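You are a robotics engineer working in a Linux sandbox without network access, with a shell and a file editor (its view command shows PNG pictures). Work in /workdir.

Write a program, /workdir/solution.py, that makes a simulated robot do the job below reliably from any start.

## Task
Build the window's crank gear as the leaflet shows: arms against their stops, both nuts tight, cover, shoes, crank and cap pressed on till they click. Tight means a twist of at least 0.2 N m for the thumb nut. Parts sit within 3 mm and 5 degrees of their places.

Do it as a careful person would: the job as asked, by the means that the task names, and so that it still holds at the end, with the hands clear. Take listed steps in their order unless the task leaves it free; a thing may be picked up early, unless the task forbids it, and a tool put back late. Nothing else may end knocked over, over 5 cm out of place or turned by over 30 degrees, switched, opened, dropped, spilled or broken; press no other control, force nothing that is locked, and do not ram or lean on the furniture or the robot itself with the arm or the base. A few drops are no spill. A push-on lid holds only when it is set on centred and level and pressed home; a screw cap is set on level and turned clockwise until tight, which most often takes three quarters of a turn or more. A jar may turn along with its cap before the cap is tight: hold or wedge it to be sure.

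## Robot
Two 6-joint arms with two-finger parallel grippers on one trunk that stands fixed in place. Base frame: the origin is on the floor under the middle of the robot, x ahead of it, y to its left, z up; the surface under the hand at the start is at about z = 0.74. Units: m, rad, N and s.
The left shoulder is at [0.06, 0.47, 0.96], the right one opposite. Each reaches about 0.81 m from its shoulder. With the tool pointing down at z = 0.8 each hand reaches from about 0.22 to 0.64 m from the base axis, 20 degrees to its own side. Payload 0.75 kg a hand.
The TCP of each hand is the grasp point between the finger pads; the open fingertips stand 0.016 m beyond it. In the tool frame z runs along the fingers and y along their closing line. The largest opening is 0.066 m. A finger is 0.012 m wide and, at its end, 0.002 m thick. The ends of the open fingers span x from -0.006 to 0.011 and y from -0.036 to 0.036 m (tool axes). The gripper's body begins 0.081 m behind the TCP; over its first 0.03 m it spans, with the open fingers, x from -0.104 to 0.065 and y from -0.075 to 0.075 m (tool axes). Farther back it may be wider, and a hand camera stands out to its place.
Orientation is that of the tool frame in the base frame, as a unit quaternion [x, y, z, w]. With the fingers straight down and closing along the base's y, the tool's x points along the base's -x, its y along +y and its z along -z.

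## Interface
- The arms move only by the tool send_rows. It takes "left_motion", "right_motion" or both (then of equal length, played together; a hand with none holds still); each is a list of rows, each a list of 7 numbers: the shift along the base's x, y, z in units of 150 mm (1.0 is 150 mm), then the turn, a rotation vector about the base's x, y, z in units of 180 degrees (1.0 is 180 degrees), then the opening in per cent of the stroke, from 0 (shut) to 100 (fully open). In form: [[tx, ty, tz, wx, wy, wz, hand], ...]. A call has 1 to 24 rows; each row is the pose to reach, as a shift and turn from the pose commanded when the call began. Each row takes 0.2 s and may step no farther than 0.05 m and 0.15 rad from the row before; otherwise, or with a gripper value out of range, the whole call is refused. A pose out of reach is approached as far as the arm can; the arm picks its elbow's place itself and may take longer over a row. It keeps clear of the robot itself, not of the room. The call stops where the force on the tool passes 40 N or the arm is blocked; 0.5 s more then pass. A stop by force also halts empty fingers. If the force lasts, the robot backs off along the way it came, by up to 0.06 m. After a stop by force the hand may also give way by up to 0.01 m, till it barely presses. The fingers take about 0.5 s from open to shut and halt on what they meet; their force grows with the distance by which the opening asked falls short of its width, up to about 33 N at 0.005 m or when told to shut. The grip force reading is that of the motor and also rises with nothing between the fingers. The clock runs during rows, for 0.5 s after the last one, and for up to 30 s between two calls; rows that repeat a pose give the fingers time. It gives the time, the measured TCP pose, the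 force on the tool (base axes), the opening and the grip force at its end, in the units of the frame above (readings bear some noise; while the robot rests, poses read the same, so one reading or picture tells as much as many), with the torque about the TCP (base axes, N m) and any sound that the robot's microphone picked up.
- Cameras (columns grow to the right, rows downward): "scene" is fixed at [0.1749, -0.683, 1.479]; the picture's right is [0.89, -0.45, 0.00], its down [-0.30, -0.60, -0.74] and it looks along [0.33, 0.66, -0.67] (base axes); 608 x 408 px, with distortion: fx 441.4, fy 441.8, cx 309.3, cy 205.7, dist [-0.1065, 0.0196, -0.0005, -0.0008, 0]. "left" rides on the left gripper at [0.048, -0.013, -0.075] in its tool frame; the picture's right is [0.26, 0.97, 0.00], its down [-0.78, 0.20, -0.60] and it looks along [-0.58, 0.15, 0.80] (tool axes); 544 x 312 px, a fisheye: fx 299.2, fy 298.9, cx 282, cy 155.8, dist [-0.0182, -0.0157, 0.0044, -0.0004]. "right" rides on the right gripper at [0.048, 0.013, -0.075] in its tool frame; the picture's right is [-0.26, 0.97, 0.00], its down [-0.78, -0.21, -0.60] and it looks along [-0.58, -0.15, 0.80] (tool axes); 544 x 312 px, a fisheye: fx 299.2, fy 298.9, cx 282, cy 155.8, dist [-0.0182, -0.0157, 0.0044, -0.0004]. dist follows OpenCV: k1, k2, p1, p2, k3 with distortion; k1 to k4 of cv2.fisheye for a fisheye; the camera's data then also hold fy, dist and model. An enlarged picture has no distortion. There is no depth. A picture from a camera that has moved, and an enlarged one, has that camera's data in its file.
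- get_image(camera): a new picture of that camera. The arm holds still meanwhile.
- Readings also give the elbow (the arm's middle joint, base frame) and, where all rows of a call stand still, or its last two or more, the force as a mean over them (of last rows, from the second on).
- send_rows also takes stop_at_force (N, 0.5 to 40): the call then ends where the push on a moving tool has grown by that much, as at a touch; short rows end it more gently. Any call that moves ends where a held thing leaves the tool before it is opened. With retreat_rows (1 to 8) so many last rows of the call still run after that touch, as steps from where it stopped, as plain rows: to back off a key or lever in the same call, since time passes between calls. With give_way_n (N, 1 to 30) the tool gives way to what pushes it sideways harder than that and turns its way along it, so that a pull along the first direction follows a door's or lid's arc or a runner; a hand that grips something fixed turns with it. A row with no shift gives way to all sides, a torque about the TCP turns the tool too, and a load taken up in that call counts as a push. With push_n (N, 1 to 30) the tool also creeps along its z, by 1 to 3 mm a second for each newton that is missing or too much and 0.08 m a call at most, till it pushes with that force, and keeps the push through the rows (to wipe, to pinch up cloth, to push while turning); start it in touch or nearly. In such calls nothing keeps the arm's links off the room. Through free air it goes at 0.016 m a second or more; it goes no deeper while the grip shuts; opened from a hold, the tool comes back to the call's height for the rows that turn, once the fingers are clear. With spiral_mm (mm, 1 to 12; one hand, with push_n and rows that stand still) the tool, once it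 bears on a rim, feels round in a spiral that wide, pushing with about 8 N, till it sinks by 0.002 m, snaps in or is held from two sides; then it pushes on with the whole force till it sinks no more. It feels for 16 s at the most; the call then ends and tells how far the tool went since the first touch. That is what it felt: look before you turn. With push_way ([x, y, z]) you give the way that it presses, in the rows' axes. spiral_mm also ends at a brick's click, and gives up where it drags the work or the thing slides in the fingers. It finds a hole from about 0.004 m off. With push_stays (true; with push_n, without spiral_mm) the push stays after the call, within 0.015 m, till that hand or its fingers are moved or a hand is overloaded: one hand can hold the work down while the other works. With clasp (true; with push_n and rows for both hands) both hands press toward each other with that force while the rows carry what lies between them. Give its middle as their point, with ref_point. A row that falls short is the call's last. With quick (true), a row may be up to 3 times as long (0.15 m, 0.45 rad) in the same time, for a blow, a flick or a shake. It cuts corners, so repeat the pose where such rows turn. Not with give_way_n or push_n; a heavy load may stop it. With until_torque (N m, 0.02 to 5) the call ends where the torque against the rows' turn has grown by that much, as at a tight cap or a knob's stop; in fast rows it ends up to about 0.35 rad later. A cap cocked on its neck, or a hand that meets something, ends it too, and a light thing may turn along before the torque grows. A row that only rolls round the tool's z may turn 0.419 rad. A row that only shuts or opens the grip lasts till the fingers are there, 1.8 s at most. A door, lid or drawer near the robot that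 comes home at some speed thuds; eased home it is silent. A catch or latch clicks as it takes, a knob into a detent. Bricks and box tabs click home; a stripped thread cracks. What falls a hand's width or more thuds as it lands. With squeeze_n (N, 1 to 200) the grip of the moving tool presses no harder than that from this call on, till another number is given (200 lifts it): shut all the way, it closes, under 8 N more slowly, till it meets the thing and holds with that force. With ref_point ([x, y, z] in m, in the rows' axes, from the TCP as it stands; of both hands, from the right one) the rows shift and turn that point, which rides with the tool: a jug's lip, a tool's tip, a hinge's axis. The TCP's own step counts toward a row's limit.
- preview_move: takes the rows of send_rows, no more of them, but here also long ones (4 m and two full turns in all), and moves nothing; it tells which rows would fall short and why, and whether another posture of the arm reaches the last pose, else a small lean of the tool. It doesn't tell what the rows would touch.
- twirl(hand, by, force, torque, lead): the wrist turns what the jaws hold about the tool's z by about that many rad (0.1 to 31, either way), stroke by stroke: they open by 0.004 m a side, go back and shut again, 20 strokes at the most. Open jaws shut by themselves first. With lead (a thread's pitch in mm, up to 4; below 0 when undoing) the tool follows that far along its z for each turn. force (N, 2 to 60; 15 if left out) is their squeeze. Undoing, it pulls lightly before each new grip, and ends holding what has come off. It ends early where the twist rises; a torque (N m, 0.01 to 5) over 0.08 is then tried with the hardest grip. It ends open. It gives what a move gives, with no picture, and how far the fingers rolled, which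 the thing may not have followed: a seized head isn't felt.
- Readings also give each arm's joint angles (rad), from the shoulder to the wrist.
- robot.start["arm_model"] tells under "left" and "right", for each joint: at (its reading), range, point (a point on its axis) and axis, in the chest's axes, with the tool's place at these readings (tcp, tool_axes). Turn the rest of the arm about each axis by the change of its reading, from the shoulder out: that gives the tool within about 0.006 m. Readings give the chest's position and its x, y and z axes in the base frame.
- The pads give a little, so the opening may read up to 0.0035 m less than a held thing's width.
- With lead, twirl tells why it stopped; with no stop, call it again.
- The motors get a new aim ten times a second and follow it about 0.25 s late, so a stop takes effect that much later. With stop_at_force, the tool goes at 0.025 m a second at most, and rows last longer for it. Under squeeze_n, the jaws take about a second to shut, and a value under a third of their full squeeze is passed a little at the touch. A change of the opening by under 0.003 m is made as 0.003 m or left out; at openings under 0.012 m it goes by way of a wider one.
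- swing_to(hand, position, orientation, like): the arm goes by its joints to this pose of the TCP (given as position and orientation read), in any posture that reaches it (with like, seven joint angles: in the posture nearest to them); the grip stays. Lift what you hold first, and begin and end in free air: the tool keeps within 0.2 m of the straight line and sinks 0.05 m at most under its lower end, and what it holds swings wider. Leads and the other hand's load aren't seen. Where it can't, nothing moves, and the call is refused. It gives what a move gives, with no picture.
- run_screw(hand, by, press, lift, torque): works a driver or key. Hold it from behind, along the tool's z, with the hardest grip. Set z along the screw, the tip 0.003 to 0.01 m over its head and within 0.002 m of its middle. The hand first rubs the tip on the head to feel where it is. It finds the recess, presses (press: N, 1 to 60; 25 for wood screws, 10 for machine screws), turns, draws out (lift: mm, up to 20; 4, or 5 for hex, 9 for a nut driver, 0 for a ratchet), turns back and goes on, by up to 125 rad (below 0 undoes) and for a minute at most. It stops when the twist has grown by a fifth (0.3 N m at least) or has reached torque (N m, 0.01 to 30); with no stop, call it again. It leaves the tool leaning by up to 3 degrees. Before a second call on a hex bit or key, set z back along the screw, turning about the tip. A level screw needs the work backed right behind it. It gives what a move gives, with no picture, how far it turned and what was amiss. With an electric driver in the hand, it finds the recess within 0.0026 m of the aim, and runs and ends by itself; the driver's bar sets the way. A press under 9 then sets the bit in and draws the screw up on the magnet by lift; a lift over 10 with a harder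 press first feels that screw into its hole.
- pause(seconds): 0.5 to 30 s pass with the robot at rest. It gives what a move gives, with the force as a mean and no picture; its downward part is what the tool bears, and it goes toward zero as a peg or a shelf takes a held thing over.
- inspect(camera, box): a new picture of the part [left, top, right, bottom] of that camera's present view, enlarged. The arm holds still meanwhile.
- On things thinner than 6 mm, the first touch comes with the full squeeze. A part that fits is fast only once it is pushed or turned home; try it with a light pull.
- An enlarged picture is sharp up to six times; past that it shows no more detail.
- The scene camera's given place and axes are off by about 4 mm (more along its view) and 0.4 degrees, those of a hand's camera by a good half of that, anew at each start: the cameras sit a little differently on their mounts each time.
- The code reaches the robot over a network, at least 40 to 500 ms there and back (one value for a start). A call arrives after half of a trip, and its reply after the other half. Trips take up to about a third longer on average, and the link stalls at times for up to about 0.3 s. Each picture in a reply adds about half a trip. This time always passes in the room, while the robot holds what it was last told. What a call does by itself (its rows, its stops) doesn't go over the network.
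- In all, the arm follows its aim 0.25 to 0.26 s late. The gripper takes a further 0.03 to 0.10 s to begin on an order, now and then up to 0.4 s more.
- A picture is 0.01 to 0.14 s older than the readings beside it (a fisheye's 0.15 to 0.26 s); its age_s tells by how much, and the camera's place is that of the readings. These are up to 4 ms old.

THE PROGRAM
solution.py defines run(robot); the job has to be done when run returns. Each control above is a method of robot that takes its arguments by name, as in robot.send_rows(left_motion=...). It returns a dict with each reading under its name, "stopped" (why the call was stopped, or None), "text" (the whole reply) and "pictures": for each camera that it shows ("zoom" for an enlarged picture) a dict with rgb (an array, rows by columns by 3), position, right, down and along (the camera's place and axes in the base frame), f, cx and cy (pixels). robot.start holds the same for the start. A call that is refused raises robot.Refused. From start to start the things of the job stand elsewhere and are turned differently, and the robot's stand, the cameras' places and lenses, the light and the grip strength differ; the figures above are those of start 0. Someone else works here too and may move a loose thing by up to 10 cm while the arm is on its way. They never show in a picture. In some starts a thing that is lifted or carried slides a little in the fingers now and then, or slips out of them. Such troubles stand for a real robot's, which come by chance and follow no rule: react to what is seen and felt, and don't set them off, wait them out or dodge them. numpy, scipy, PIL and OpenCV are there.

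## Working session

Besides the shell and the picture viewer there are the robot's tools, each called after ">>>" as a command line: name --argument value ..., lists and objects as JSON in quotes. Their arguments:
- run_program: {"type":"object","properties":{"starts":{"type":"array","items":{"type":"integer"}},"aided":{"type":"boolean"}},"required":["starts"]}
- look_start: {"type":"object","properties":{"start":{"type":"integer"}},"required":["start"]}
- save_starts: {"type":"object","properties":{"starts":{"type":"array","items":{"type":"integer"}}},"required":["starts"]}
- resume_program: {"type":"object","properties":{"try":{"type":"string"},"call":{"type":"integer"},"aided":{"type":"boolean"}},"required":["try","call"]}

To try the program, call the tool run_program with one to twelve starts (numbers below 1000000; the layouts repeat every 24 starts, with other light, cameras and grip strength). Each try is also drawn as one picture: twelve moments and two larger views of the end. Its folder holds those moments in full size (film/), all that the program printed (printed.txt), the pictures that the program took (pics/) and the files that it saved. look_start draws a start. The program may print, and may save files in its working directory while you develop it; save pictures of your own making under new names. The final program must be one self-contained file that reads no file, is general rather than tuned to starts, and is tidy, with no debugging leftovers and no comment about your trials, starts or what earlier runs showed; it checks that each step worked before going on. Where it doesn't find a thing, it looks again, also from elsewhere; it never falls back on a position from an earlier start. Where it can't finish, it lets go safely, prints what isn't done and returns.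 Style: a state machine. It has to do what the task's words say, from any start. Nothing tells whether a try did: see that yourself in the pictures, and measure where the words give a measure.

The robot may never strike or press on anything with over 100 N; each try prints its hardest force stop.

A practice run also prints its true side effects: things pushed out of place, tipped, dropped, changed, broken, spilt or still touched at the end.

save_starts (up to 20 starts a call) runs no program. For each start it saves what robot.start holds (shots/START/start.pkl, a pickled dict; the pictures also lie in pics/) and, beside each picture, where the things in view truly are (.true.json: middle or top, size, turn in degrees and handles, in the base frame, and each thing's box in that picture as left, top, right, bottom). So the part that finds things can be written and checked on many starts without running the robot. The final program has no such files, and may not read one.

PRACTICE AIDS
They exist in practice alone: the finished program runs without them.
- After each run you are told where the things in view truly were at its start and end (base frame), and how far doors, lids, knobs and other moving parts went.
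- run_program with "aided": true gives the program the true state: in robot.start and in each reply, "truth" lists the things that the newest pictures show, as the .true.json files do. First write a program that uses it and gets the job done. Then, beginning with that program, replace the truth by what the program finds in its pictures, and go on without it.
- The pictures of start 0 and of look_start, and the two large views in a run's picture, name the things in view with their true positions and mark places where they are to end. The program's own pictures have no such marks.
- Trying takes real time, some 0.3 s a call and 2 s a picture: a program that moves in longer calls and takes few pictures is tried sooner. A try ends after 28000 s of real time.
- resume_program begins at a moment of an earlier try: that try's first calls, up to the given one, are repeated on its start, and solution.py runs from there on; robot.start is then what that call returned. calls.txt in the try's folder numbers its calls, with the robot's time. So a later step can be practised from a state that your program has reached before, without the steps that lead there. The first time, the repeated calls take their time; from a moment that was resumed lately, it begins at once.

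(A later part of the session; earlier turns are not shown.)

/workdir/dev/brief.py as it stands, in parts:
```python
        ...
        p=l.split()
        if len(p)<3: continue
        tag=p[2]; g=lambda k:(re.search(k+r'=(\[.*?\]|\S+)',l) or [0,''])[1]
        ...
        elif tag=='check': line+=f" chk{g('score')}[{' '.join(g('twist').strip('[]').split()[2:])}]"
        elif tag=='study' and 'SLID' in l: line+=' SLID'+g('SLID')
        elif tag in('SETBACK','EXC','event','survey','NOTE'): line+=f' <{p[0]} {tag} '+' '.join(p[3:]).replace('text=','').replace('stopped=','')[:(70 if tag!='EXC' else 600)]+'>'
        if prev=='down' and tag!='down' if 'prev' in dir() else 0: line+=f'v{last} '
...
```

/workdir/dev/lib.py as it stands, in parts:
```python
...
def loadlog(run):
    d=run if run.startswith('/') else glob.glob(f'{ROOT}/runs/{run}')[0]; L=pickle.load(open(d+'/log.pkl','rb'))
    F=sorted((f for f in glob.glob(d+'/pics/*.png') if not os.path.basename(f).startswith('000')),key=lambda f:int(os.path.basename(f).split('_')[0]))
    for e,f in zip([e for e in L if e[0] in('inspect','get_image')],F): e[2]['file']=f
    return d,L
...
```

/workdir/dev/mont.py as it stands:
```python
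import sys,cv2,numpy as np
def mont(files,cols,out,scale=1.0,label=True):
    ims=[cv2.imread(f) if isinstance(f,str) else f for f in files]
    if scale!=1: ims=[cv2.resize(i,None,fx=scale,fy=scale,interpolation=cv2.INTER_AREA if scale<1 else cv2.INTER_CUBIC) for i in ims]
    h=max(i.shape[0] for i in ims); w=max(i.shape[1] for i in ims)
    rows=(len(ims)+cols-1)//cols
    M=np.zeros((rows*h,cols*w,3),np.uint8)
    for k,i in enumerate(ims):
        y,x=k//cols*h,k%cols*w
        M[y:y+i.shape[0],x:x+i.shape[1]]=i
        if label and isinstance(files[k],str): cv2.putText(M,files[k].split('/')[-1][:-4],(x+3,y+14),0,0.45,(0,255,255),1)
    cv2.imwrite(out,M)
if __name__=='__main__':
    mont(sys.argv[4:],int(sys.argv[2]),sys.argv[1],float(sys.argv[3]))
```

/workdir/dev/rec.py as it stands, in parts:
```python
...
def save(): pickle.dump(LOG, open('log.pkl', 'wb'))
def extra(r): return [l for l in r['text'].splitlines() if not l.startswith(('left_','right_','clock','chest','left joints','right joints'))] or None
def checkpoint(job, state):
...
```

```bash
cd /workdir; sed -i "s/line+=' SLID'+g('SLID')/line+=' S'+re.sub(r'\\\\.\\\\d','',g('SLID'))/; s/elif tag in('SETBACK','EXC','event','survey','NOTE'): line+=/elif tag=='event' and 'torque' in l: line+='T'\n        elif tag in('SETBACK','EXC','event','survey','NOTE'): line+=/; s/(70 if/(45 if/" dev/brief.py; python dev/brief.py '020*' | cut -c1-260
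```

```text
## 020_start0
 <18 survey n=17>
29 74s bearing l1.6 L30 .pv5.4  S[7 -2 -4 -43 -113 3] chk0.71[0.4 1.7 15.8 0.0]
69 148s bushing r1.4 L24 .pv-0.0  chk0.72[0.8 3.2 -6.6 0.0]
108 213s bushing l2.8 L30 .pv21.3 ppv-0.3  chk0.61[1.2 -19.6 -19.3 0.0]
160 303s hed arm r1.4 L24  <162 SETBACK the toothed arm is not under the hand> <178 survey n=17>
180 329s hed arm r1.5 L24 .pv0.3  chk0.64[-0.3 8.5 -9.8 -12.7]
215 385s hed arm r0.8l3.6 L0. .v-0.9 
244 440s hed arm l3.6 L30 .pv0.9  chk0.55[-0.5 -5.4 -22.2 22.2]
281 508s er ring r1.3 L24 .pv-0.1  chk0.71[0.9 -0.4 16.9 0.0]
315 566s er ring l2.2 L35 ..pv0.1  chk0.71[0.8 -3.1 6.7 -0.0]
351 621s spindle l2.9 L45 .....pv-0.1  chk0.79[0.5 3.4 11.9 0.0]
403 710s p plate r0.8 L30 ..pv0.3  chk0.70[-0.1 0.0 24.6 -1.0]
445 782s umb nut r0.4 L17 . <458 event stopped in row 5 (right hand): the held thing> <459 SETBACK the right arm was stopped on its way> <478 survey n=17>
481 829s umb nut r0.9 L17 .pv8.1 T <619 event stopped in row 4 (right hand): the held thing>TTTTTTT <853 event stopped in row 3 (right hand): the force on t> <854 event ['stops so far: 1, the hardest at 40 N']> <855 event ['stops so far: 1, the hardest at 40 N
925 1695s umb nut l0.8 L24  <926 event ['stops so far: 7, the hardest at 40 N']> <928 event ['stops so far: 7, the hardest at 40 N']> <930 event ['stops so far: 7, the hardest at 40 N']> <931 event ['stops so far: 7, the hardest at 40 N']> <932 event ['stops s
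## 020_start2
 <15 survey n=17>
23 65s bearing r1.3 L24 .pv4.0  chk0.75[0.4 -3.2 8.7 0.0]
54 115s bushing r1.3 L24 ..pv-0.9  chk0.59[0.6 5.9 1.2 0.0]
106 206s bushing l3.2 L40 ..pv0.2  chk0.60[0.5 -10.8 -19.9 0.0]
149 283s hed arm r1.4 L24 .pv0.3  chk0.67[-0.4 10.6 7.2 -25.4]
184 339s hed arm r0.6l4.1 L0. . <195 event stopped in row 7 (right hand): the held thing> <197 SETBACK the toothed arm slipped out of the fingers> <214 survey n=17>
216 383s hed arm r0.6l4.1 L0. .v0.1 
245 438s hed arm l4.1 L35  <249 SETBACK the toothed arm is not under the hand> <263 survey n=17>
266 469s hed arm l4.3 L35 .pv2.4  chk0.47[-0.1 4.6 -19.7 19.2]
303 539s er ring r1.5 L24 .pv-0.1  chk0.72[1.1 -6.7 9.1 -0.0]
334 586s er ring r9.9 L30 .pv-0.5  chk0.74[0.9 -4.7 5.6 0.0]
368 646s spindle l0.9 L30 .pv-0.3  chk0.61[-0.1 15.6 7.4 -12.2]
400 699s p plate r1.2 L35 .pv-0.2  chk0.73[0.2 -1.2 25.7 -2.4]
437 758s umb nut r0.3 L10 .pv8.3 TTTT <663 event stopped in row 1 (right hand): the held thing>T <715 event stopped in row 19 (right hand): the held thin>T chk0.77[-0.2 1.9 -15.7 -0.0]
793 1457s umb nut l0.5 L24 .pv7.8 TTTTT chk0.74[-0.2 -18.3 9.4 -0.0]
1029 1989s collar l1.6 L30 .pv4.4  chk0.78[0.3 -11.8 -14.9 -0.0]
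1071 2063s shoe r0.4 L17 .pv-0.0  <1100 event ['heard: snap']> chk0.72[1.1 0.4 5.6 0.0]
1106 2117s shoe r9.3l0.6 L30 .v1.2 
1134 2171s shoe l0.6 L24 .pv6.7  <1160 event ['heard: snap']> chk0.63[1.2 0.7 4.9 -0.0]
1169 2231s cover r1.9 L24 .... <1198 SETBACK the cover is not under the hand> <1212 survey n=17>
1215 2303s cover r1.9 L24 .pv0.7  <1247 event ['heard: snap']> chk0.89[0.8 -1.3 3.0 17.2]
1255 2373s crank l5.0l2.2 L37 .v2.7 
1279 2415s crank l2.1 L30 .pv3.0  <1310 event ['heard: snap']> chk0.42[3.3 33.8 39.3 -90.4]
1316 2479s cap r1.8 L35 
1320 2493s cap r1.9 L35 .pppv3.0  S[-0 0 -0 81 -156 -0] <1359 event ['heard: snap']> chk0.66[2.4 51.9 4.5 0.0]
## 020_start6
 <15 survey n=17>
26 67s bearing r0.4 L30 .pv4.3  chk0.68[1.0 -6.8 8.1 0.0]
66 133s bushing l2.0 L24 .pppv-0.2  chk0.64[0.7 1.2 -6.3 0.0]
116 208s bushing l1.5 L17 .pv-0.0  chk0.61[0.8 -11.4 -15.6 0.0]
154 268s hed arm r1.0 L24 ..pv-0.6  chk0.51[0.4 5.4 -5.0 -5.0]
194 327s hed arm r1.5l0.5 L17  <198 SETBACK the toothed arm is not under the hand> <212 survey n=17>
214 353s hed arm r0.8l0.5 L0. ...v-1.6 
253 421s hed arm l0.5 L24 .pv0.8  chk0.61[-0.1 1.5 5.8 14.3]
290 483s er ring r1.5 L24 .pv-0.9  chk0.67[0.8 1.4 3.5 -0.0]
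322 528s er ring r18.4 L40 ..pv-0.5  chk0.68[0.5 1.6 3.4 0.0]
360 591s spindle l0.2 L17 .pv0.0  chk0.59[1.0 -3.4 10.1 0.7]
390 631s p plate l1.1r1.0 L0. .
415 671s p plate r1.1 L35 .pv-1.6  chk0.66[-0.0 1.9 27.1 -3.6]
452 727s umb nut r0.4 L17 .pv6.5  <584 event stopped in row 21 (right hand): the held thin>T <647 event stopped in row 4 (right hand): the held thing>T chk0.71[-0.2 10.8 -19.4 0.0]
704 1247s umb nut l0.4 L17 .pv8.0 T <825 event stopped in row 16 (left hand): the held thing>T chk0.69[0.1 0.7 -6.6 0.0]
851 1598s collar l0.5 L17 .pv5.2 ppp S[-2 1 0 74 78 1]p S[-2 1 1 135 155 -4]ppp S[-2 2 1 134 206 -2]pp <964 SETBACK the collar does not go in> <981 survey n=16> <981 SETBACK no collar is to be seen> <992 survey n=16> <992 SETBACK no collar is to be seen>
## 020_start8
 <20 survey n=17>
31 67s bearing r3.1 L40 ...ppv2.5  S[1 0 0 -283 259 -8] chk0.67[0.1 -0.4 1.9 0.0]
90 164s bushing l1.7 L30 ..ppv0.6  chk0.71[0.2 4.1 1.5 0.0]
137 229s bushing l1.6 L17 .pv0.2  chk0.61[1.2 -7.4 -11.4 0.0]
175 287s hed arm r5.8 L35 .pv2.8 pv-0.5  chk0.55[0.4 7.6 28.9 -21.1]
216 348s hed arm r0.3l0.6 L0. .v-0.5 
244 398s hed arm l0.5 L24 .pv0.8  chk0.67[0.1 0.8 2.5 23.8]
282 457s er ring r3.0 L40 .pv-1.4  chk0.67[0.6 1.2 1.6 0.0]
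314 501s er ring r0.0l1.2 L10 .v-1.4 
342 547s er ring l1.2 L24 .pv0.5  chk0.72[0.7 0.8 9.3 -0.0]
373 588s spindle l0.1 L17 .pv-0.5  chk0.79[0.9 7.1 7.3 -8.6]
403 627s p plate l4.2 L24 .pv-1.1  chk0.73[-0.3 -2.0 -6.0 1.8]
439 676s umb nut l0.9 L30 .pv8.3 TTTTTTTTTTTT <997 event ['left hand out of reach, approached as far a> <999 event ['left hand out of reach, approached as far a>TT <1078 event ['left hand out of reach, approached as far a>TTTTTT <1292 event ['left hand out of 
1584 2503s umb nut r1.1 L35  <1585 event ['stops so far: 1, the hardest at 40 N']> <1586 event ['stops so far: 1, the hardest at 40 N']> <1587 event ['stops so far: 1, the hardest at 40 N']> <1588 event ['stops so far: 1, the hardest at 40 N']>
1589 2517s umb nut l1.1 L30  <1590 event ['stops so far: 1, the hardest at 40 N']> <1591 event ['stops so far: 1, the hardest at 40 N']> <1592 event ['stops so far: 1, the hardest at 40 N']> <1593 event ['stops so far: 1, the hardest at 40 N']>
1594 2531s umb nut r1.1 L35  <1595 event ['stops so far: 1, the hardest at 40 N']> <1596 event ['stops so far: 1, the hardest at 40 N']> <1597 event ['stops so far: 1, the hardest at 40 N']> <1598 event ['stops so far: 1, the hardest at 40 N']>
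1599 2545s umb nut l1.1 L30  <1600 event ['stops so far: 1, the hardest at 40 N']> <1601 event ['stops so far: 1, the hardest at 40 N']> <1602 event ['stops so far: 1, the hardest at 40 N']> <1603 event ['stops so far: 1, the hardest at 40 N']>
1604 2560s umb nut r1.1 L35  <1605 event ['stops so far: 1, the hardest at 40 N']> <1606 event ['stops so far: 1, the hardest at 40 N']> <1607 event ['stops so far: 1, the hardest at 40 N']> <1608 event ['stops so far: 1, the hardest at 40 N']>
1609 2574s umb nut l1.1 L30  <1610 event ['stops so far: 1, the hardest at 40 N']> <1611 event ['stops so far: 1, the hardest at 40 N']> <1612 event ['stops so far: 1, the hardest at 40 N']> <1613 event ['stops so far: 1, the hardest at 40 N']>
1614 2588s umb nut r1.1 L35  <1615 event ['stops so far: 1, the hardest at 40 N']> <1616 event ['stops so far: 1, the hardest at 40 N']> <1617 event ['stops so far: 1, the hardest at 40 N']> <1618 event ['stops so far: 1, the hardest at 40 N']>
1619 2602s umb nut l1.1 L30  <1620 event ['stops so far: 1, the hardest at 40 N']> <1621 event ['stops so far: 1, the hardest at 40 N']> <1622 event ['stops so far: 1, the hardest at 40 N']> <1623 event ['stops so far: 1, the hardest at 40 N']>
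1624 2616s umb nut r1.1 L35  <1625 event ['stops so far: 1, the hardest at 40 N']> <1626 event ['stops so far: 1, the hardest at 40 N']> <1627 event ['stops so far: 1, the hardest at 40 N']> <1628 event ['stops so far: 1, the hardest at 40 N']>
1629 2630s umb nut l1.1 L30  <1630 event ['stops so far: 1, the hardest at 40 N']> <1631 event ['stops so far: 1, the hardest at 40 N']> <1632 event ['stops so far: 1, the hardest at 40 N']> <1633 event ['stops so far: 1, the hardest at 40 N']>
1634 2645s umb nut r1.1 L35  <1635 event ['stops so far: 1, the hardest at 40 N']> <1636 event ['stops so far: 1, the hardest at 40 N']> <1637 event ['stops so far: 1, the hardest at 40 N']> <1638 event ['stops so far: 1, the hardest at 40 N']>
1639 2659s umb nut l1.1 L30  <1640 event ['stops so far: 1, the hardest at 40 N']> <1641 event ['stops so far: 1, the hardest at 40 N']> <1642 event ['stops so far: 1, the hardest at 40 N']> <1643 event ['stops so far: 1, the hardest at 40 N']>
1644 2673s umb nut r1.1 L35  <1645 event ['stops so far: 1, the hardest at 40 N']> <1646 event ['stops so far: 1, the hardest at 40 N']> <1647 event ['stops so far: 1, the hardest at 40 N']> <1648 event ['stops so far: 1, the hardest at 40 N']>
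1649 2687s umb nut l1.1 L30  <1650 event ['stops so far: 1, the hardest at 40 N']> <1651 event ['stops so far: 1, the hardest at 40 N']> <1652 event ['stops so far: 1, the hardest at 40 N']> <1653 event ['stops so far: 1, the hardest at 40 N']>
1654 2701s umb nut r1.1 L35  <1655 event ['stops so far: 1, the hardest at 40 N']> <1656 event ['stops so far: 1, the hardest at 40 N']> <1657 event ['stops so far: 1, the hardest at 40 N']> <1658 event ['stops so far: 1, the hardest at 40 N']>
1659 2716s umb nut l1.1 L30  <1660 event ['stops so far: 1, the hardest at 40 N']> <1661 event ['stops so far: 1, the hardest at 40 N']> <1662 event ['stops so far: 1, the hardest at 40 N']> <1663 event ['stops so far: 1, the hardest at 40 N']>
1664 2730s umb nut r1.1 L35  <1665 event ['stops so far: 1, the hardest at 40 N']> <1666 event ['stops so far: 1, the hardest at 40 N']> <1667 event ['stops so far: 1, the hardest at 40 N']> <1668 event ['stops so far: 1, the hardest at 40 N']>
1669 2744s umb nut l1.1 L30  <1670 event ['stops so far: 1, the hardest at 40 N']> <1671 event ['stops so far: 1, the hardest at 40 N']> <1672 event ['stops so far: 1, the hardest at 40 N']> <1673 event ['stops so far: 1, the hardest at 40 N']>
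1674 2758s umb nut r1.1 L35  <1675 event ['stops so far: 1, the hardest at 40 N']> <1676 event ['stops so far: 1, the hardest at 40 N']> <1677 event ['stops so far: 1, the hardest at 40 N']> <1678 event ['stops so far: 1, the hardest at 40 N']>
1679 2772s umb nut l1.1 L30  <1680 event ['stops so far: 1, the hardest at 40 N']> <1681 event ['stops so far: 1, the hardest at 40 N']> <1682 event ['stops so far: 1, the hardest at 40 N']> <1683 event ['stops so far: 1, the hardest at 40 N']>
1684 2786s umb nut r1.0 L35  <1685 event ['stops so far: 1, the hardest at 40 N']> <1686 event ['stops so far: 1, the hardest at 40 N']> <1687 event ['stops so far: 1, the hardest at 40 N']> <1688 event ['stops so far: 1, the hardest at 40 N']>
1689 2800s umb nut l1.1 L30  <1690 event ['stops so far: 1, the hardest at 40 N']> <1691 event ['stops so far: 1, the hardest at 40 N']> <1692 event ['stops so far: 1, the hardest at 40 N']> <1693 event ['stops so far: 1, the hardest at 40 N']>
1694 2815s umb nut r1.1 L35  <1695 event ['stops so far: 1, the hardest at 40 N']> <1696 event ['stops so far: 1, the hardest at 40 N']> <1697 event ['stops so far: 1, the hardest at 40 N']> <1698 event ['stops so far: 1, the hardest at 40 N']>
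1699 2829s umb nut l1.1 L30  <1700 event ['stops so far: 1, the hardest at 40 N']> <1701 event ['stops so far: 1, the hardest at 40 N']> <1702 event ['stops so far: 1, the hardest at 40 N']> <1703 event ['stops so far: 1, the hardest at 40 N']>
1704 2843s umb nut r1.1 L35  <1705 event ['stops so far: 1, the hardest at 40 N']> <1706 event ['stops so far: 1, the hardest at 40 N']> <1707 event ['stops so far: 1, the hardest at 40 N']> <1708 event ['stops so far: 1, the hardest at 40 N']>
1709 2857s umb nut l1.1 L30  <1710 event ['stops so far: 1, the hardest at 40 N']> <1711 event ['stops so far: 1, the hardest at 40 N']> <1712 event ['stops so far: 1, the hardest at 40 N']> <1713 event ['stops so far: 1, the hardest at 40 N']>
1714 2871s umb nut r1.1 L35  <1715 event ['stops so far: 1, the hardest at 40 N']> <1716 event ['stops so far: 1, the hardest at 40 N']> <1717 event ['stops so far: 1, the hardest at 40 N']> <1718 event ['stops so far: 1, the hardest at 40 N']>
1719 2885s umb nut l1.1 L30  <1720 event ['stops so far: 1, the hardest at 40 N']> <1721 event ['stops so far: 1, the hardest at 40 N']> <1722 event ['stops so far: 1, the hardest at 40 N']> <1723 event ['stops so far: 1, the hardest at 40 N']>
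1724 2900s umb nut r1.1 L35  <1725 event ['stops so far: 1, the hardest at 40 N']> <1726 event ['stops so far: 1, the hardest at 40 N']> <1727 event ['stops so far: 1, the hardest at 40 N']> <1728 event ['stops so far: 1, the hardest at 40 N']>
1729 2914s umb nut l1.1 L30  <1730 event ['stops so far: 1, the hardest at 40 N']> <1731 event ['stops so far: 1, the hardest at 40 N']> <1732 event ['stops so far: 1, the hardest at 40 N']> <1733 event ['stops so far: 1, the hardest at 40 N']>
1734 2928s umb nut r1.1 L35  <1735 event ['stops so far: 1, the hardest at 40 N']> <1736 event ['stops so far: 1, the hardest at 40 N']> <1737 event ['stops so far: 1, the hardest at 40 N']> <1738 event ['stops so far: 1, the hardest at 40 N']>
1739 2942s umb nut l1.1 L30  <1740 event ['stops so far: 1, the hardest at 40 N']> <1741 event ['stops so far: 1, the hardest at 40 N']> <1742 event ['stops so far: 1, the hardest at 40 N']> <1743 event ['stops so far: 1, the hardest at 40 N']>
1744 2956s umb nut r1.1 L35  <1745 event ['stops so far: 1, the hardest at 40 N']> <1746 event ['stops so far: 1, the hardest at 40 N']> <1747 event ['stops so far: 1, the hardest at 40 N']> <1748 event ['stops so far: 1, the hardest at 40 N']>
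1749 2971s umb nut l1.1 L30  <1750 event ['stops so far: 1, the hardest at 40 N']> <1751 event ['stops so far: 1, the hardest at 40 N']> <1752 event ['stops so far: 1, the hardest at 40 N']> <1753 event ['stops so far: 1, the hardest at 40 N']>
1754 2985s umb nut r1.1 L35  <1755 event ['stops so far: 1, the hardest at 40 N']> <1756 event ['stops so far: 1, the hardest at 40 N']> <1757 event ['stops so far: 1, the hardest at 40 N']> <1758 event ['stops so far: 1, the hardest at 40 N']>
1759 2999s umb nut l1.1 L30  <1760 event ['stops so far: 1, the hardest at 40 N']> <1761 event ['stops so far: 1, the hardest at 40 N']> <1762 event ['stops so far: 1, the hardest at 40 N']> <1763 event ['stops so far: 1, the hardest at 40 N']>
1764 3013s umb nut r1.1 L35  <1765 event ['stops so far: 1, the hardest at 40 N']> <1766 event ['stops so far: 1, the hardest at 40 N']> <1767 event ['stops so far: 1, the hardest at 40 N']> <1768 event ['stops so far: 1, the hardest at 40 N']>
1769 3028s umb nut l1.1 L30  <1770 event ['stops so far: 1, the hardest at 40 N']> <1771 event ['stops so far: 1, the hardest at 40 N']> <1772 event ['stops so far: 1, the hardest at 40 N']> <1773 event ['stops so far: 1, the hardest at 40 N']>
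1774 3042s umb nut r1.1 L35  <1775 event ['stops so far: 1, the hardest at 40 N']> <1776 event ['stops so far: 1, the hardest at 40 N']> <1777 event ['stops so far: 1, the hardest at 40 N']> <1778 event ['stops so far: 1, the hardest at 40 N']>
1779 3056s umb nut r1.1 L35  <1780 event ['stops so far: 1, the hardest at 40 N']> <1782 event ['stops so far: 1, the hardest at 40 N']> <1784 event ['stops so far: 1, the hardest at 40 N']> <1785 event ['stops so far: 1, the hardest at 40 N']> <1786 event ['s
```

```bash
cd /workdir && sed -i "s/'left joints','right joints'))\]/'left joints','right joints','stops so far'))]/" dev/rec.py && sed -i "s/        if len(p)<3: continue/        if len(p)<3 or 'stops so far' in l and 'stopped' not in l: continue/" dev/brief.py; awk '$1>=470 && $1<=704' runs/020_start6/notes.txt | grep -E " (range|turn|slow|height|regrip|tighten|event) " | sed -E 's/text=.*//; s/twist=\[[^]]*\]//' | awk '{k=($3=="tighten")?++n:0; if($3!="tighten")n=0; if(k==0||k<9||k%5==0)print}' | cut -c1-130 | awk 'NR<16 || NR>26' | head -90
```

```text
477 760s range lo=-0.58 hi=2.12 lean=17.00
480 767s regrip miss=[-0.2 1.0 0.7]
482 774s turn height=7.5m off=[0.7 0.2 0.7] tq=[80.0 -50.0 140.0] width=[23.0]
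485 782s regrip miss=[1.3 1.5 0.3]
487 789s turn height=7.0m off=[1.0 0.0 0.9] tq=[60.0 -90.0 100.0] width=[24.6]
490 797s regrip miss=[0.1 1.6 1.3]
492 804s turn height=6.4m off=[0.1 1.0 1.7] tq=[220.0 -270.0 170.0] width=[23.0]
496 812s height score=0.79  height=6.5m
496 812s regrip miss=[1.0 2.2 -0.1]
498 819s turn height=6.5m off=[1.4 -0.2 0.4] tq=[100.0 -220.0 160.0] width=[24.3]
501 827s regrip miss=[0.3 1.6 0.6]
503 834s turn height=5.9m off=[0.7 0.4 1.1] tq=[210.0 -250.0 130.0] width=[23.0]
506 842s regrip miss=[0.9 1.3 0.5]
508 849s turn height=5.4m off=[1.9 -0.4 1.2] tq=[170.0 -210.0 130.0] width=[24.3]
511 857s regrip miss=[-0.1 1.5 0.9]
546 946s regrip miss=[0.8 2.1 1.5]
552 961s turn height=1.9m off=[2.4 -1.0 -1.0] tq=[-90.0 -70.0 120.0] width=[24.3]
556 969s height score=0.79  height=1.4m
556 969s regrip miss=[1.2 2.7 1.9]
562 983s turn height=1.4m off=[0.3 0.3 -1.5] tq=[230.0 -330.0 140.0] width=[23.0]
566 991s height score=0.79  height=0.7m
566 991s regrip miss=[1.4 2.0 2.1]
572 1003s turn height=0.7m off=[0.4 -0.2 -2.0] tq=[-10.0 30.0 70.0] width=[24.6]
575 1020s slow heading=-0.57 tq=[-160.0 140.0 240.0]
580 1029s height score=0.79  height=0.1m
580 1029s regrip miss=[-0.1 1.9 1.0]
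584 1048s event stopped=stopped in row 21 (right hand): the held thing left the tool; the commanded pose is now the measured one 
585 1049s slow heading=-0.13 tq=[70.0 -120.0 -60.0]
586 1052s tighten aim=-0.15 heading=-0.16 tq=[130.0 -130.0 80.0]
587 1053s tighten aim=-0.18 heading=-0.19 tq=[80.0 -110.0 80.0]
588 1055s tighten aim=-0.20 heading=-0.22 tq=[50.0 -80.0 100.0]
589 1056s tighten aim=-0.23 heading=-0.25 tq=[110.0 -70.0 60.0]
590 1058s tighten aim=-0.25 heading=-0.26 tq=[20.0 -170.0 60.0]
591 1059s tighten aim=-0.28 heading=-0.29 tq=[60.0 -160.0 100.0]
592 1060s tighten aim=-0.30 heading=-0.31 tq=[20.0 -160.0 130.0]
593 1062s tighten aim=-0.33 heading=-0.35 tq=[50.0 20.0 60.0]
595 1065s tighten aim=-0.38 heading=-0.40 tq=[-10.0 20.0 50.0]
600 1072s tighten aim=-0.50 heading=-0.52 tq=[110.0 10.0 80.0]
605 1079s tighten aim=-0.63 heading=-0.64 tq=[20.0 -100.0 100.0]
610 1087s tighten aim=-0.75 heading=-0.77 tq=[-30.0 -120.0 40.0]
615 1094s tighten aim=-0.88 heading=-0.90 tq=[-110.0 40.0 60.0]
620 1103s height score=0.77  height=0.1m
620 1103s regrip miss=[0.3 1.7 -0.2]
624 1119s event stopped=stopped in row 5 (right hand): the torque grew by the amount asked; the commanded pose is now the measured
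625 1120s slow heading=0.46 tq=[220.0 -100.0 -60.0]
626 1122s tighten aim=0.44 heading=0.46 tq=[330.0 -180.0 490.0]
627 1124s tighten aim=0.41 heading=0.43 tq=[170.0 -130.0 400.0]
628 1125s tighten aim=0.39 heading=0.40 tq=[200.0 -110.0 390.0]
629 1127s tighten aim=0.36 heading=0.37 tq=[190.0 -50.0 130.0]
630 1128s tighten aim=0.34 heading=0.34 tq=[290.0 -160.0 190.0]
631 1130s tighten aim=0.31 heading=0.32 tq=[200.0 -120.0 190.0]
632 1131s tighten aim=0.29 heading=0.29 tq=[20.0 10.0 110.0]
633 1132s tighten aim=0.26 heading=0.26 tq=[310.0 -140.0 180.0]
635 1135s tighten aim=0.21 heading=0.21 tq=[270.0 -160.0 180.0]
640 1143s tighten aim=88.3m heading=93.8m tq=[240.0 -150.0 310.0]
645 1150s tighten aim=-36.7m heading=-37.5m tq=[280.0 -280.0 210.0]
647 1154s event stopped=stopped in row 4 (right hand): the held thing left the tool; the commanded pose is now the measured one 
648 1155s tighten aim=-86.7m heading=-94.9m tq=[80.0 -10.0 70.0]
649 1158s tighten aim=-0.11 heading=-0.13 tq=[180.0 -60.0 80.0]
650 1159s tighten aim=-0.14 heading=-0.15 tq=[50.0 -150.0 90.0]
651 1160s tighten aim=-0.16 heading=-0.18 tq=[70.0 -80.0 50.0]
652 1162s tighten aim=-0.19 heading=-0.20 tq=[70.0 -100.0 80.0]
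653 1163s tighten aim=-0.21 heading=-0.23 tq=[-90.0 -10.0 60.0]
654 1165s tighten aim=-0.24 heading=-0.25 tq=[60.0 -110.0 90.0]
655 1166s tighten aim=-0.26 heading=-0.28 tq=[40.0 -120.0 60.0]
657 1171s slow heading=-0.60 tq=[-40.0 -120.0 130.0]
662 1180s height score=0.78  height=-0.1m
662 1180s regrip miss=[0.3 1.6 0.5]
664 1183s event stopped=stopped in row 4 (right hand): the torque grew by the amount asked; the commanded pose is now the measured
665 1184s slow heading=2.12 tq=[100.0 -90.0 -20.0]
666 1186s tighten aim=2.09 heading=2.11 tq=[0.0 90.0 360.0]
667 1188s tighten aim=2.07 heading=2.08 tq=[-70.0 110.0 450.0]
668 1189s tighten aim=2.04 heading=2.07 tq=[10.0 -40.0 410.0]
669 1191s tighten aim=2.02 heading=2.03 tq=[-40.0 120.0 490.0]
670 1192s tighten aim=1.99 heading=2.01 tq=[-50.0 -10.0 390.0]
671 1194s tighten aim=1.97 heading=1.99 tq=[-70.0 170.0 410.0]
672 1195s tighten aim=1.94 heading=1.96 tq=[-90.0 160.0 400.0]
673 1197s tighten aim=1.92 heading=1.94 tq=[-20.0 50.0 370.0]
675 1200s tighten aim=1.87 heading=1.88 tq=[70.0 50.0 290.0]
680 1207s tighten aim=1.74 heading=1.75 tq=[10.0 90.0 240.0]
685 1214s tighten aim=1.62 heading=1.62 tq=[80.0 -70.0 30.0]
690 1221s tighten aim=1.49 heading=1.50 tq=[150.0 -250.0 130.0]
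695 1228s tighten aim=1.37 heading=1.38 tq=[-60.0 260.0 480.0]
```

```bash
cd /workdir/dev && cat > a_tmp.py <<'E'
from lib import *
for run in ('020_start0','020_start2','020_start6','020_start8'):
    d,L=loadlog(run); s=''; w=0; n=0
    for e in L:
        if e[0]=='send_rows':
            side='left' if 'left_motion' in e[1] else 'right'; w=e[2][side+'_gripper_width']; ff=e[2][side+'_finger_force']
            if e[2]['stopped'] and s: s+={'held':'[LEFT]','torq':'[T]','forc':'[FORCE]'}.get(e[2]['stopped'].split(': the ')[1][:4],'[?]')
            if 'heard' in e[2]['text'] and s: s+='[HEARD '+[l for l in e[2]['text'].splitlines() if 'heard' in l][0]+']'
        if e[0]!='note': continue
        if e[2]=='range': print(s[:700]); s=f'\n{run} {e[3]} lean {e[1]["lean"]:.0f} {side}: '; n=0
        if e[2]=='height': s+=f' h{e[1]["height"]*1e3:.1f}'
        if e[2]=='slow': s+=f' |{ff:.0f}N'
        if e[2]=='tighten': s+=f' {e[1]["tq"][2]*100:.0f}'
    print(s[:700])
E
python a_tmp.py; python see.py 020_start6 580:height 620:height 662:height raw=1 s=5 w=450 h=400
```

```text
020_start0 505 lean 17 right:  h6.3 h4.2 h1.8 h1.2 h0.6 |33N h0.2[T] |34N 42 42 51 51 43 43 45 50 33 15 23 10 10 17 11 18 18 18 15 14 27 15 28 34 34 44[LEFT] -4 8 10 8 |25N h-0.0[T] |33N 36 42 50 57 55 42 47 42 42 41 37 36 35 39 36 30 29 25 22 17 17 16 21 10 10 13 3 12 1 -4[T] |33N 35 42 53 56 61 50 46 44 44 38 38 42 37 32 36 36 23 24 27 25 20 12 19 17 15 10 3 4 4 4[T] |33N 40 49 51 50 55 44 42 48 49 54 49 43 43 44 31 36 14 8 7 6 13 16 17 16 23 29 32 38 44 23 h0.0[T] |33N 43 45 54 57 53 46 53 46 41 49 45 45 43 41 28 38 32 31 34 24 22 21 23 15 15 8 10 -1 2 -5[T] |33N 34 50 53 60 56 32 47 44 46 39 43 46 31 37 37 34 25 22 13 26 16 15 20 7 15 5 1 -4 -4 -3[T] |33N 41 51 59 59 37 59 45 51 49 43 5

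020_start0 952 lean 30 left:  h-3.3 |33N h-3.3 |33N h-3.5 |33N h-3.5 |33N h-3.7 |33N h-3.3 |33N h-3.4 |33N h-3.4 |33N h-3.4 |33N h-3.5 |32N h-3.3 |32N h-3.6[T] |33N 12 11 11 10 5 9 18 13 |33N h-3.4 |33N h-3.7 |33N h-3.5 |33N h-3.4 |33N h-3.6 |33N h-3.3 |33N h-3.5 |33N h-3.8 |33N h-3.7 |32N h-3.4 |33N h-3.8 |33N h-3.6 |33N h-3.7 |33N h-3.4 |33N h-3.4 |34N h-3.4 |33N h-3.6 |33N h-3.4 |34N h-3.4 |34N h-3.4 |33N h-3.5 |32N h-3.4 |33N h-3.4 |33N h-3.5 |33N h-3.5 |33N


020_start2 461 lean 17 right:  h6.2 h4.1 h1.8 h0.8 |33N h0.8[T] |32N 32 39 40 52 39 51 47 44 43 41 42 39 41 42 41 39 34 35 33 35 32 32 28 31 22 23 12 18 12 13 h-0.2[T] |34N 27 38 45 48 57 49 58 47 40 49 42 44 43 41 47 35 43 40 19 31 27 29 30 25 13 11 8 11 9 2[T] |33N 34 37 42 45 49 53 53 55 51 56 50 49 47 41 44 37 49 29 24 21 23 23 17 16 23 23 22 34 35 33[T] |33N 49 6 5 -1 5 6 0 11 6 13 13 17 21 19 42 37 -20 -9 -9[LEFT] -4 6 5 10 10 10 5 6 3 7 5 |26N h-0.2[T] |33N 54 53 47 56 50 53 54 48 47 52 50 52 52 52 47 46 28 21 24 17 17 23 24 20 27 36 37 29 37 37[LEFT] |26N 8 6 6 5 8 14 9 12 14 15 17 15 10 13 15 15 13 14 6 10 13 16 18 14 13 11 14 11 14 13 h-0.2[T] |33N 45 55 49 51 55 55 56 50 50 45 47

020_start2 817 lean 35 left:  h6.6 h5.2 h3.4 h1.8 h1.4 h1.0 h0.6[T] |33N 7 6 8 9 2 9 7 4 |33N h0.1[T] |33N 12 7 18 9 22 16 20 24[T] |34N 27 26 27 27 39 35 33 29[T] |33N h-0.0[T] |33N 36 46[HEARD heard: snap][HEARD heard: snap][HEARD heard: snap][HEARD heard: snap][HEARD heard: snap]


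020_start6 477 lean 17 right:  h6.5 h4.4 h1.9 h1.4 h0.7 |29N h0.1[LEFT] |23N 8 8 10 6 6 10 13 6 9 5 8 6 7 10 8 11 3 14 9 10 7 11 12 10 4 11 10 10 8 6 h0.1[T] |29N 49 40 39 13 19 19 11 18 17 18 21 13 21 24 31 34 32 28 34 21 35[LEFT] 7 8 9 5 8 6 9 6 7 |22N h-0.1[T] |29N 36 45 41 49 39 41 40 37 38 29 35 25 28 31 24 13 11 20 9 3 11 9 13 15 13 26 32 34 39 48

020_start6 728 lean 10 left:  h5.8 h3.8 h1.6 h0.9 |29N h0.4 |29N h-0.0[T] |29N 22 27 21 20 30 23 37 37[LEFT] |22N 6 5 11 9 16 5 8 14 h-0.2[T] |28N 37 40 42 48


020_start8 463 lean 35 left:  h6.6 h5.3 h4.0 h2.7 h1.4 h1.1 h0.8 |32N h0.4 |32N h0.1 |32N h-0.2[T] |32N 27 16 28 32 25 30 30 41 45 25 32 32 27 27 24 33 27 25 33 33 25 25 27 13 27 21 23 18 16 11[T] |32N h-0.3[T] |32N 37 29 26 35 32 36 42 29 41 30 36 28 32 30 28 26 34 25 23 17 17 15 16 15 15 12 6 8 6 22 h-0.2[T] |32N 39 39 43 47 40 31 41 37 32 41 37 40 38 36 28 27 20 27 29 29 22 17 17 18 15 15 16 6 4 2 h-0.3[T] |33N 42 45 38 47 38 42 30 40 19 32 46 42 34 31 33 34 26 28 24 22 15 23 13 19 9 10 9 8 6 12 h-0.2[T] |32N 38 42 46 53 56 50 45 41 43 43 46 41 43 38 31 42 35 29 31 26 22 23 14 11 10 12 8 -2 3 -5[T] |32N 28 41 51 57 55 50 45 52 40 50 43 39 15 38 37 30 32 21 34 26 25 25 28 22 20 14 7 11 -1
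```

View /tmp/m.png

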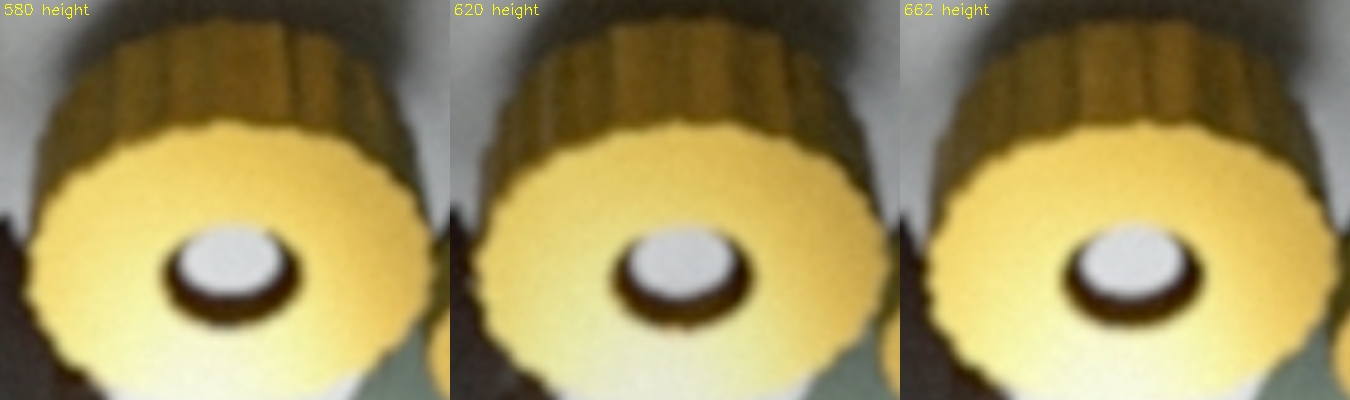

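```bash
cd /workdir && wc -l src/*.py dev/*.py && ls
```

```text
    85 src/a_head.py
   204 src/b_solids.py
   114 src/c_shapes.py
   104 src/d_camera.py
    96 src/e_fit.py
   279 src/f_arm.py
   137 src/g_survey.py
   217 src/h_plan.py
   104 src/i_cell.py
   301 src/j_handling.py
   113 src/k_job.py
    14 dev/a_tmp.py
    33 dev/base0.py
    29 dev/base1.py
    25 dev/brief.py
    33 dev/cam0.py
    15 dev/close.py
    45 dev/dims.py
     3 dev/ed.py
    32 dev/errfit.py
    48 dev/fingerfit.py
    54 dev/fit2.py
    41 dev/fit3.py
    21 dev/fit4.py
    67 dev/fitdims.py
    36 dev/handcal.py
    33 dev/kin0.py
    24 dev/lib.py
     9 dev/mk.py
    32 dev/mock.py
    14 dev/mont.py
    64 dev/rec.py
    29 dev/run_grasps.py
    21 dev/see.py
    25 dev/t_cal.py
    19 dev/t_route.py
    19 dev/t_survey.py
    17 dev/t_sv2.py
  2556 total
dev
pics
runs
shots
solution.py
src
start0
```

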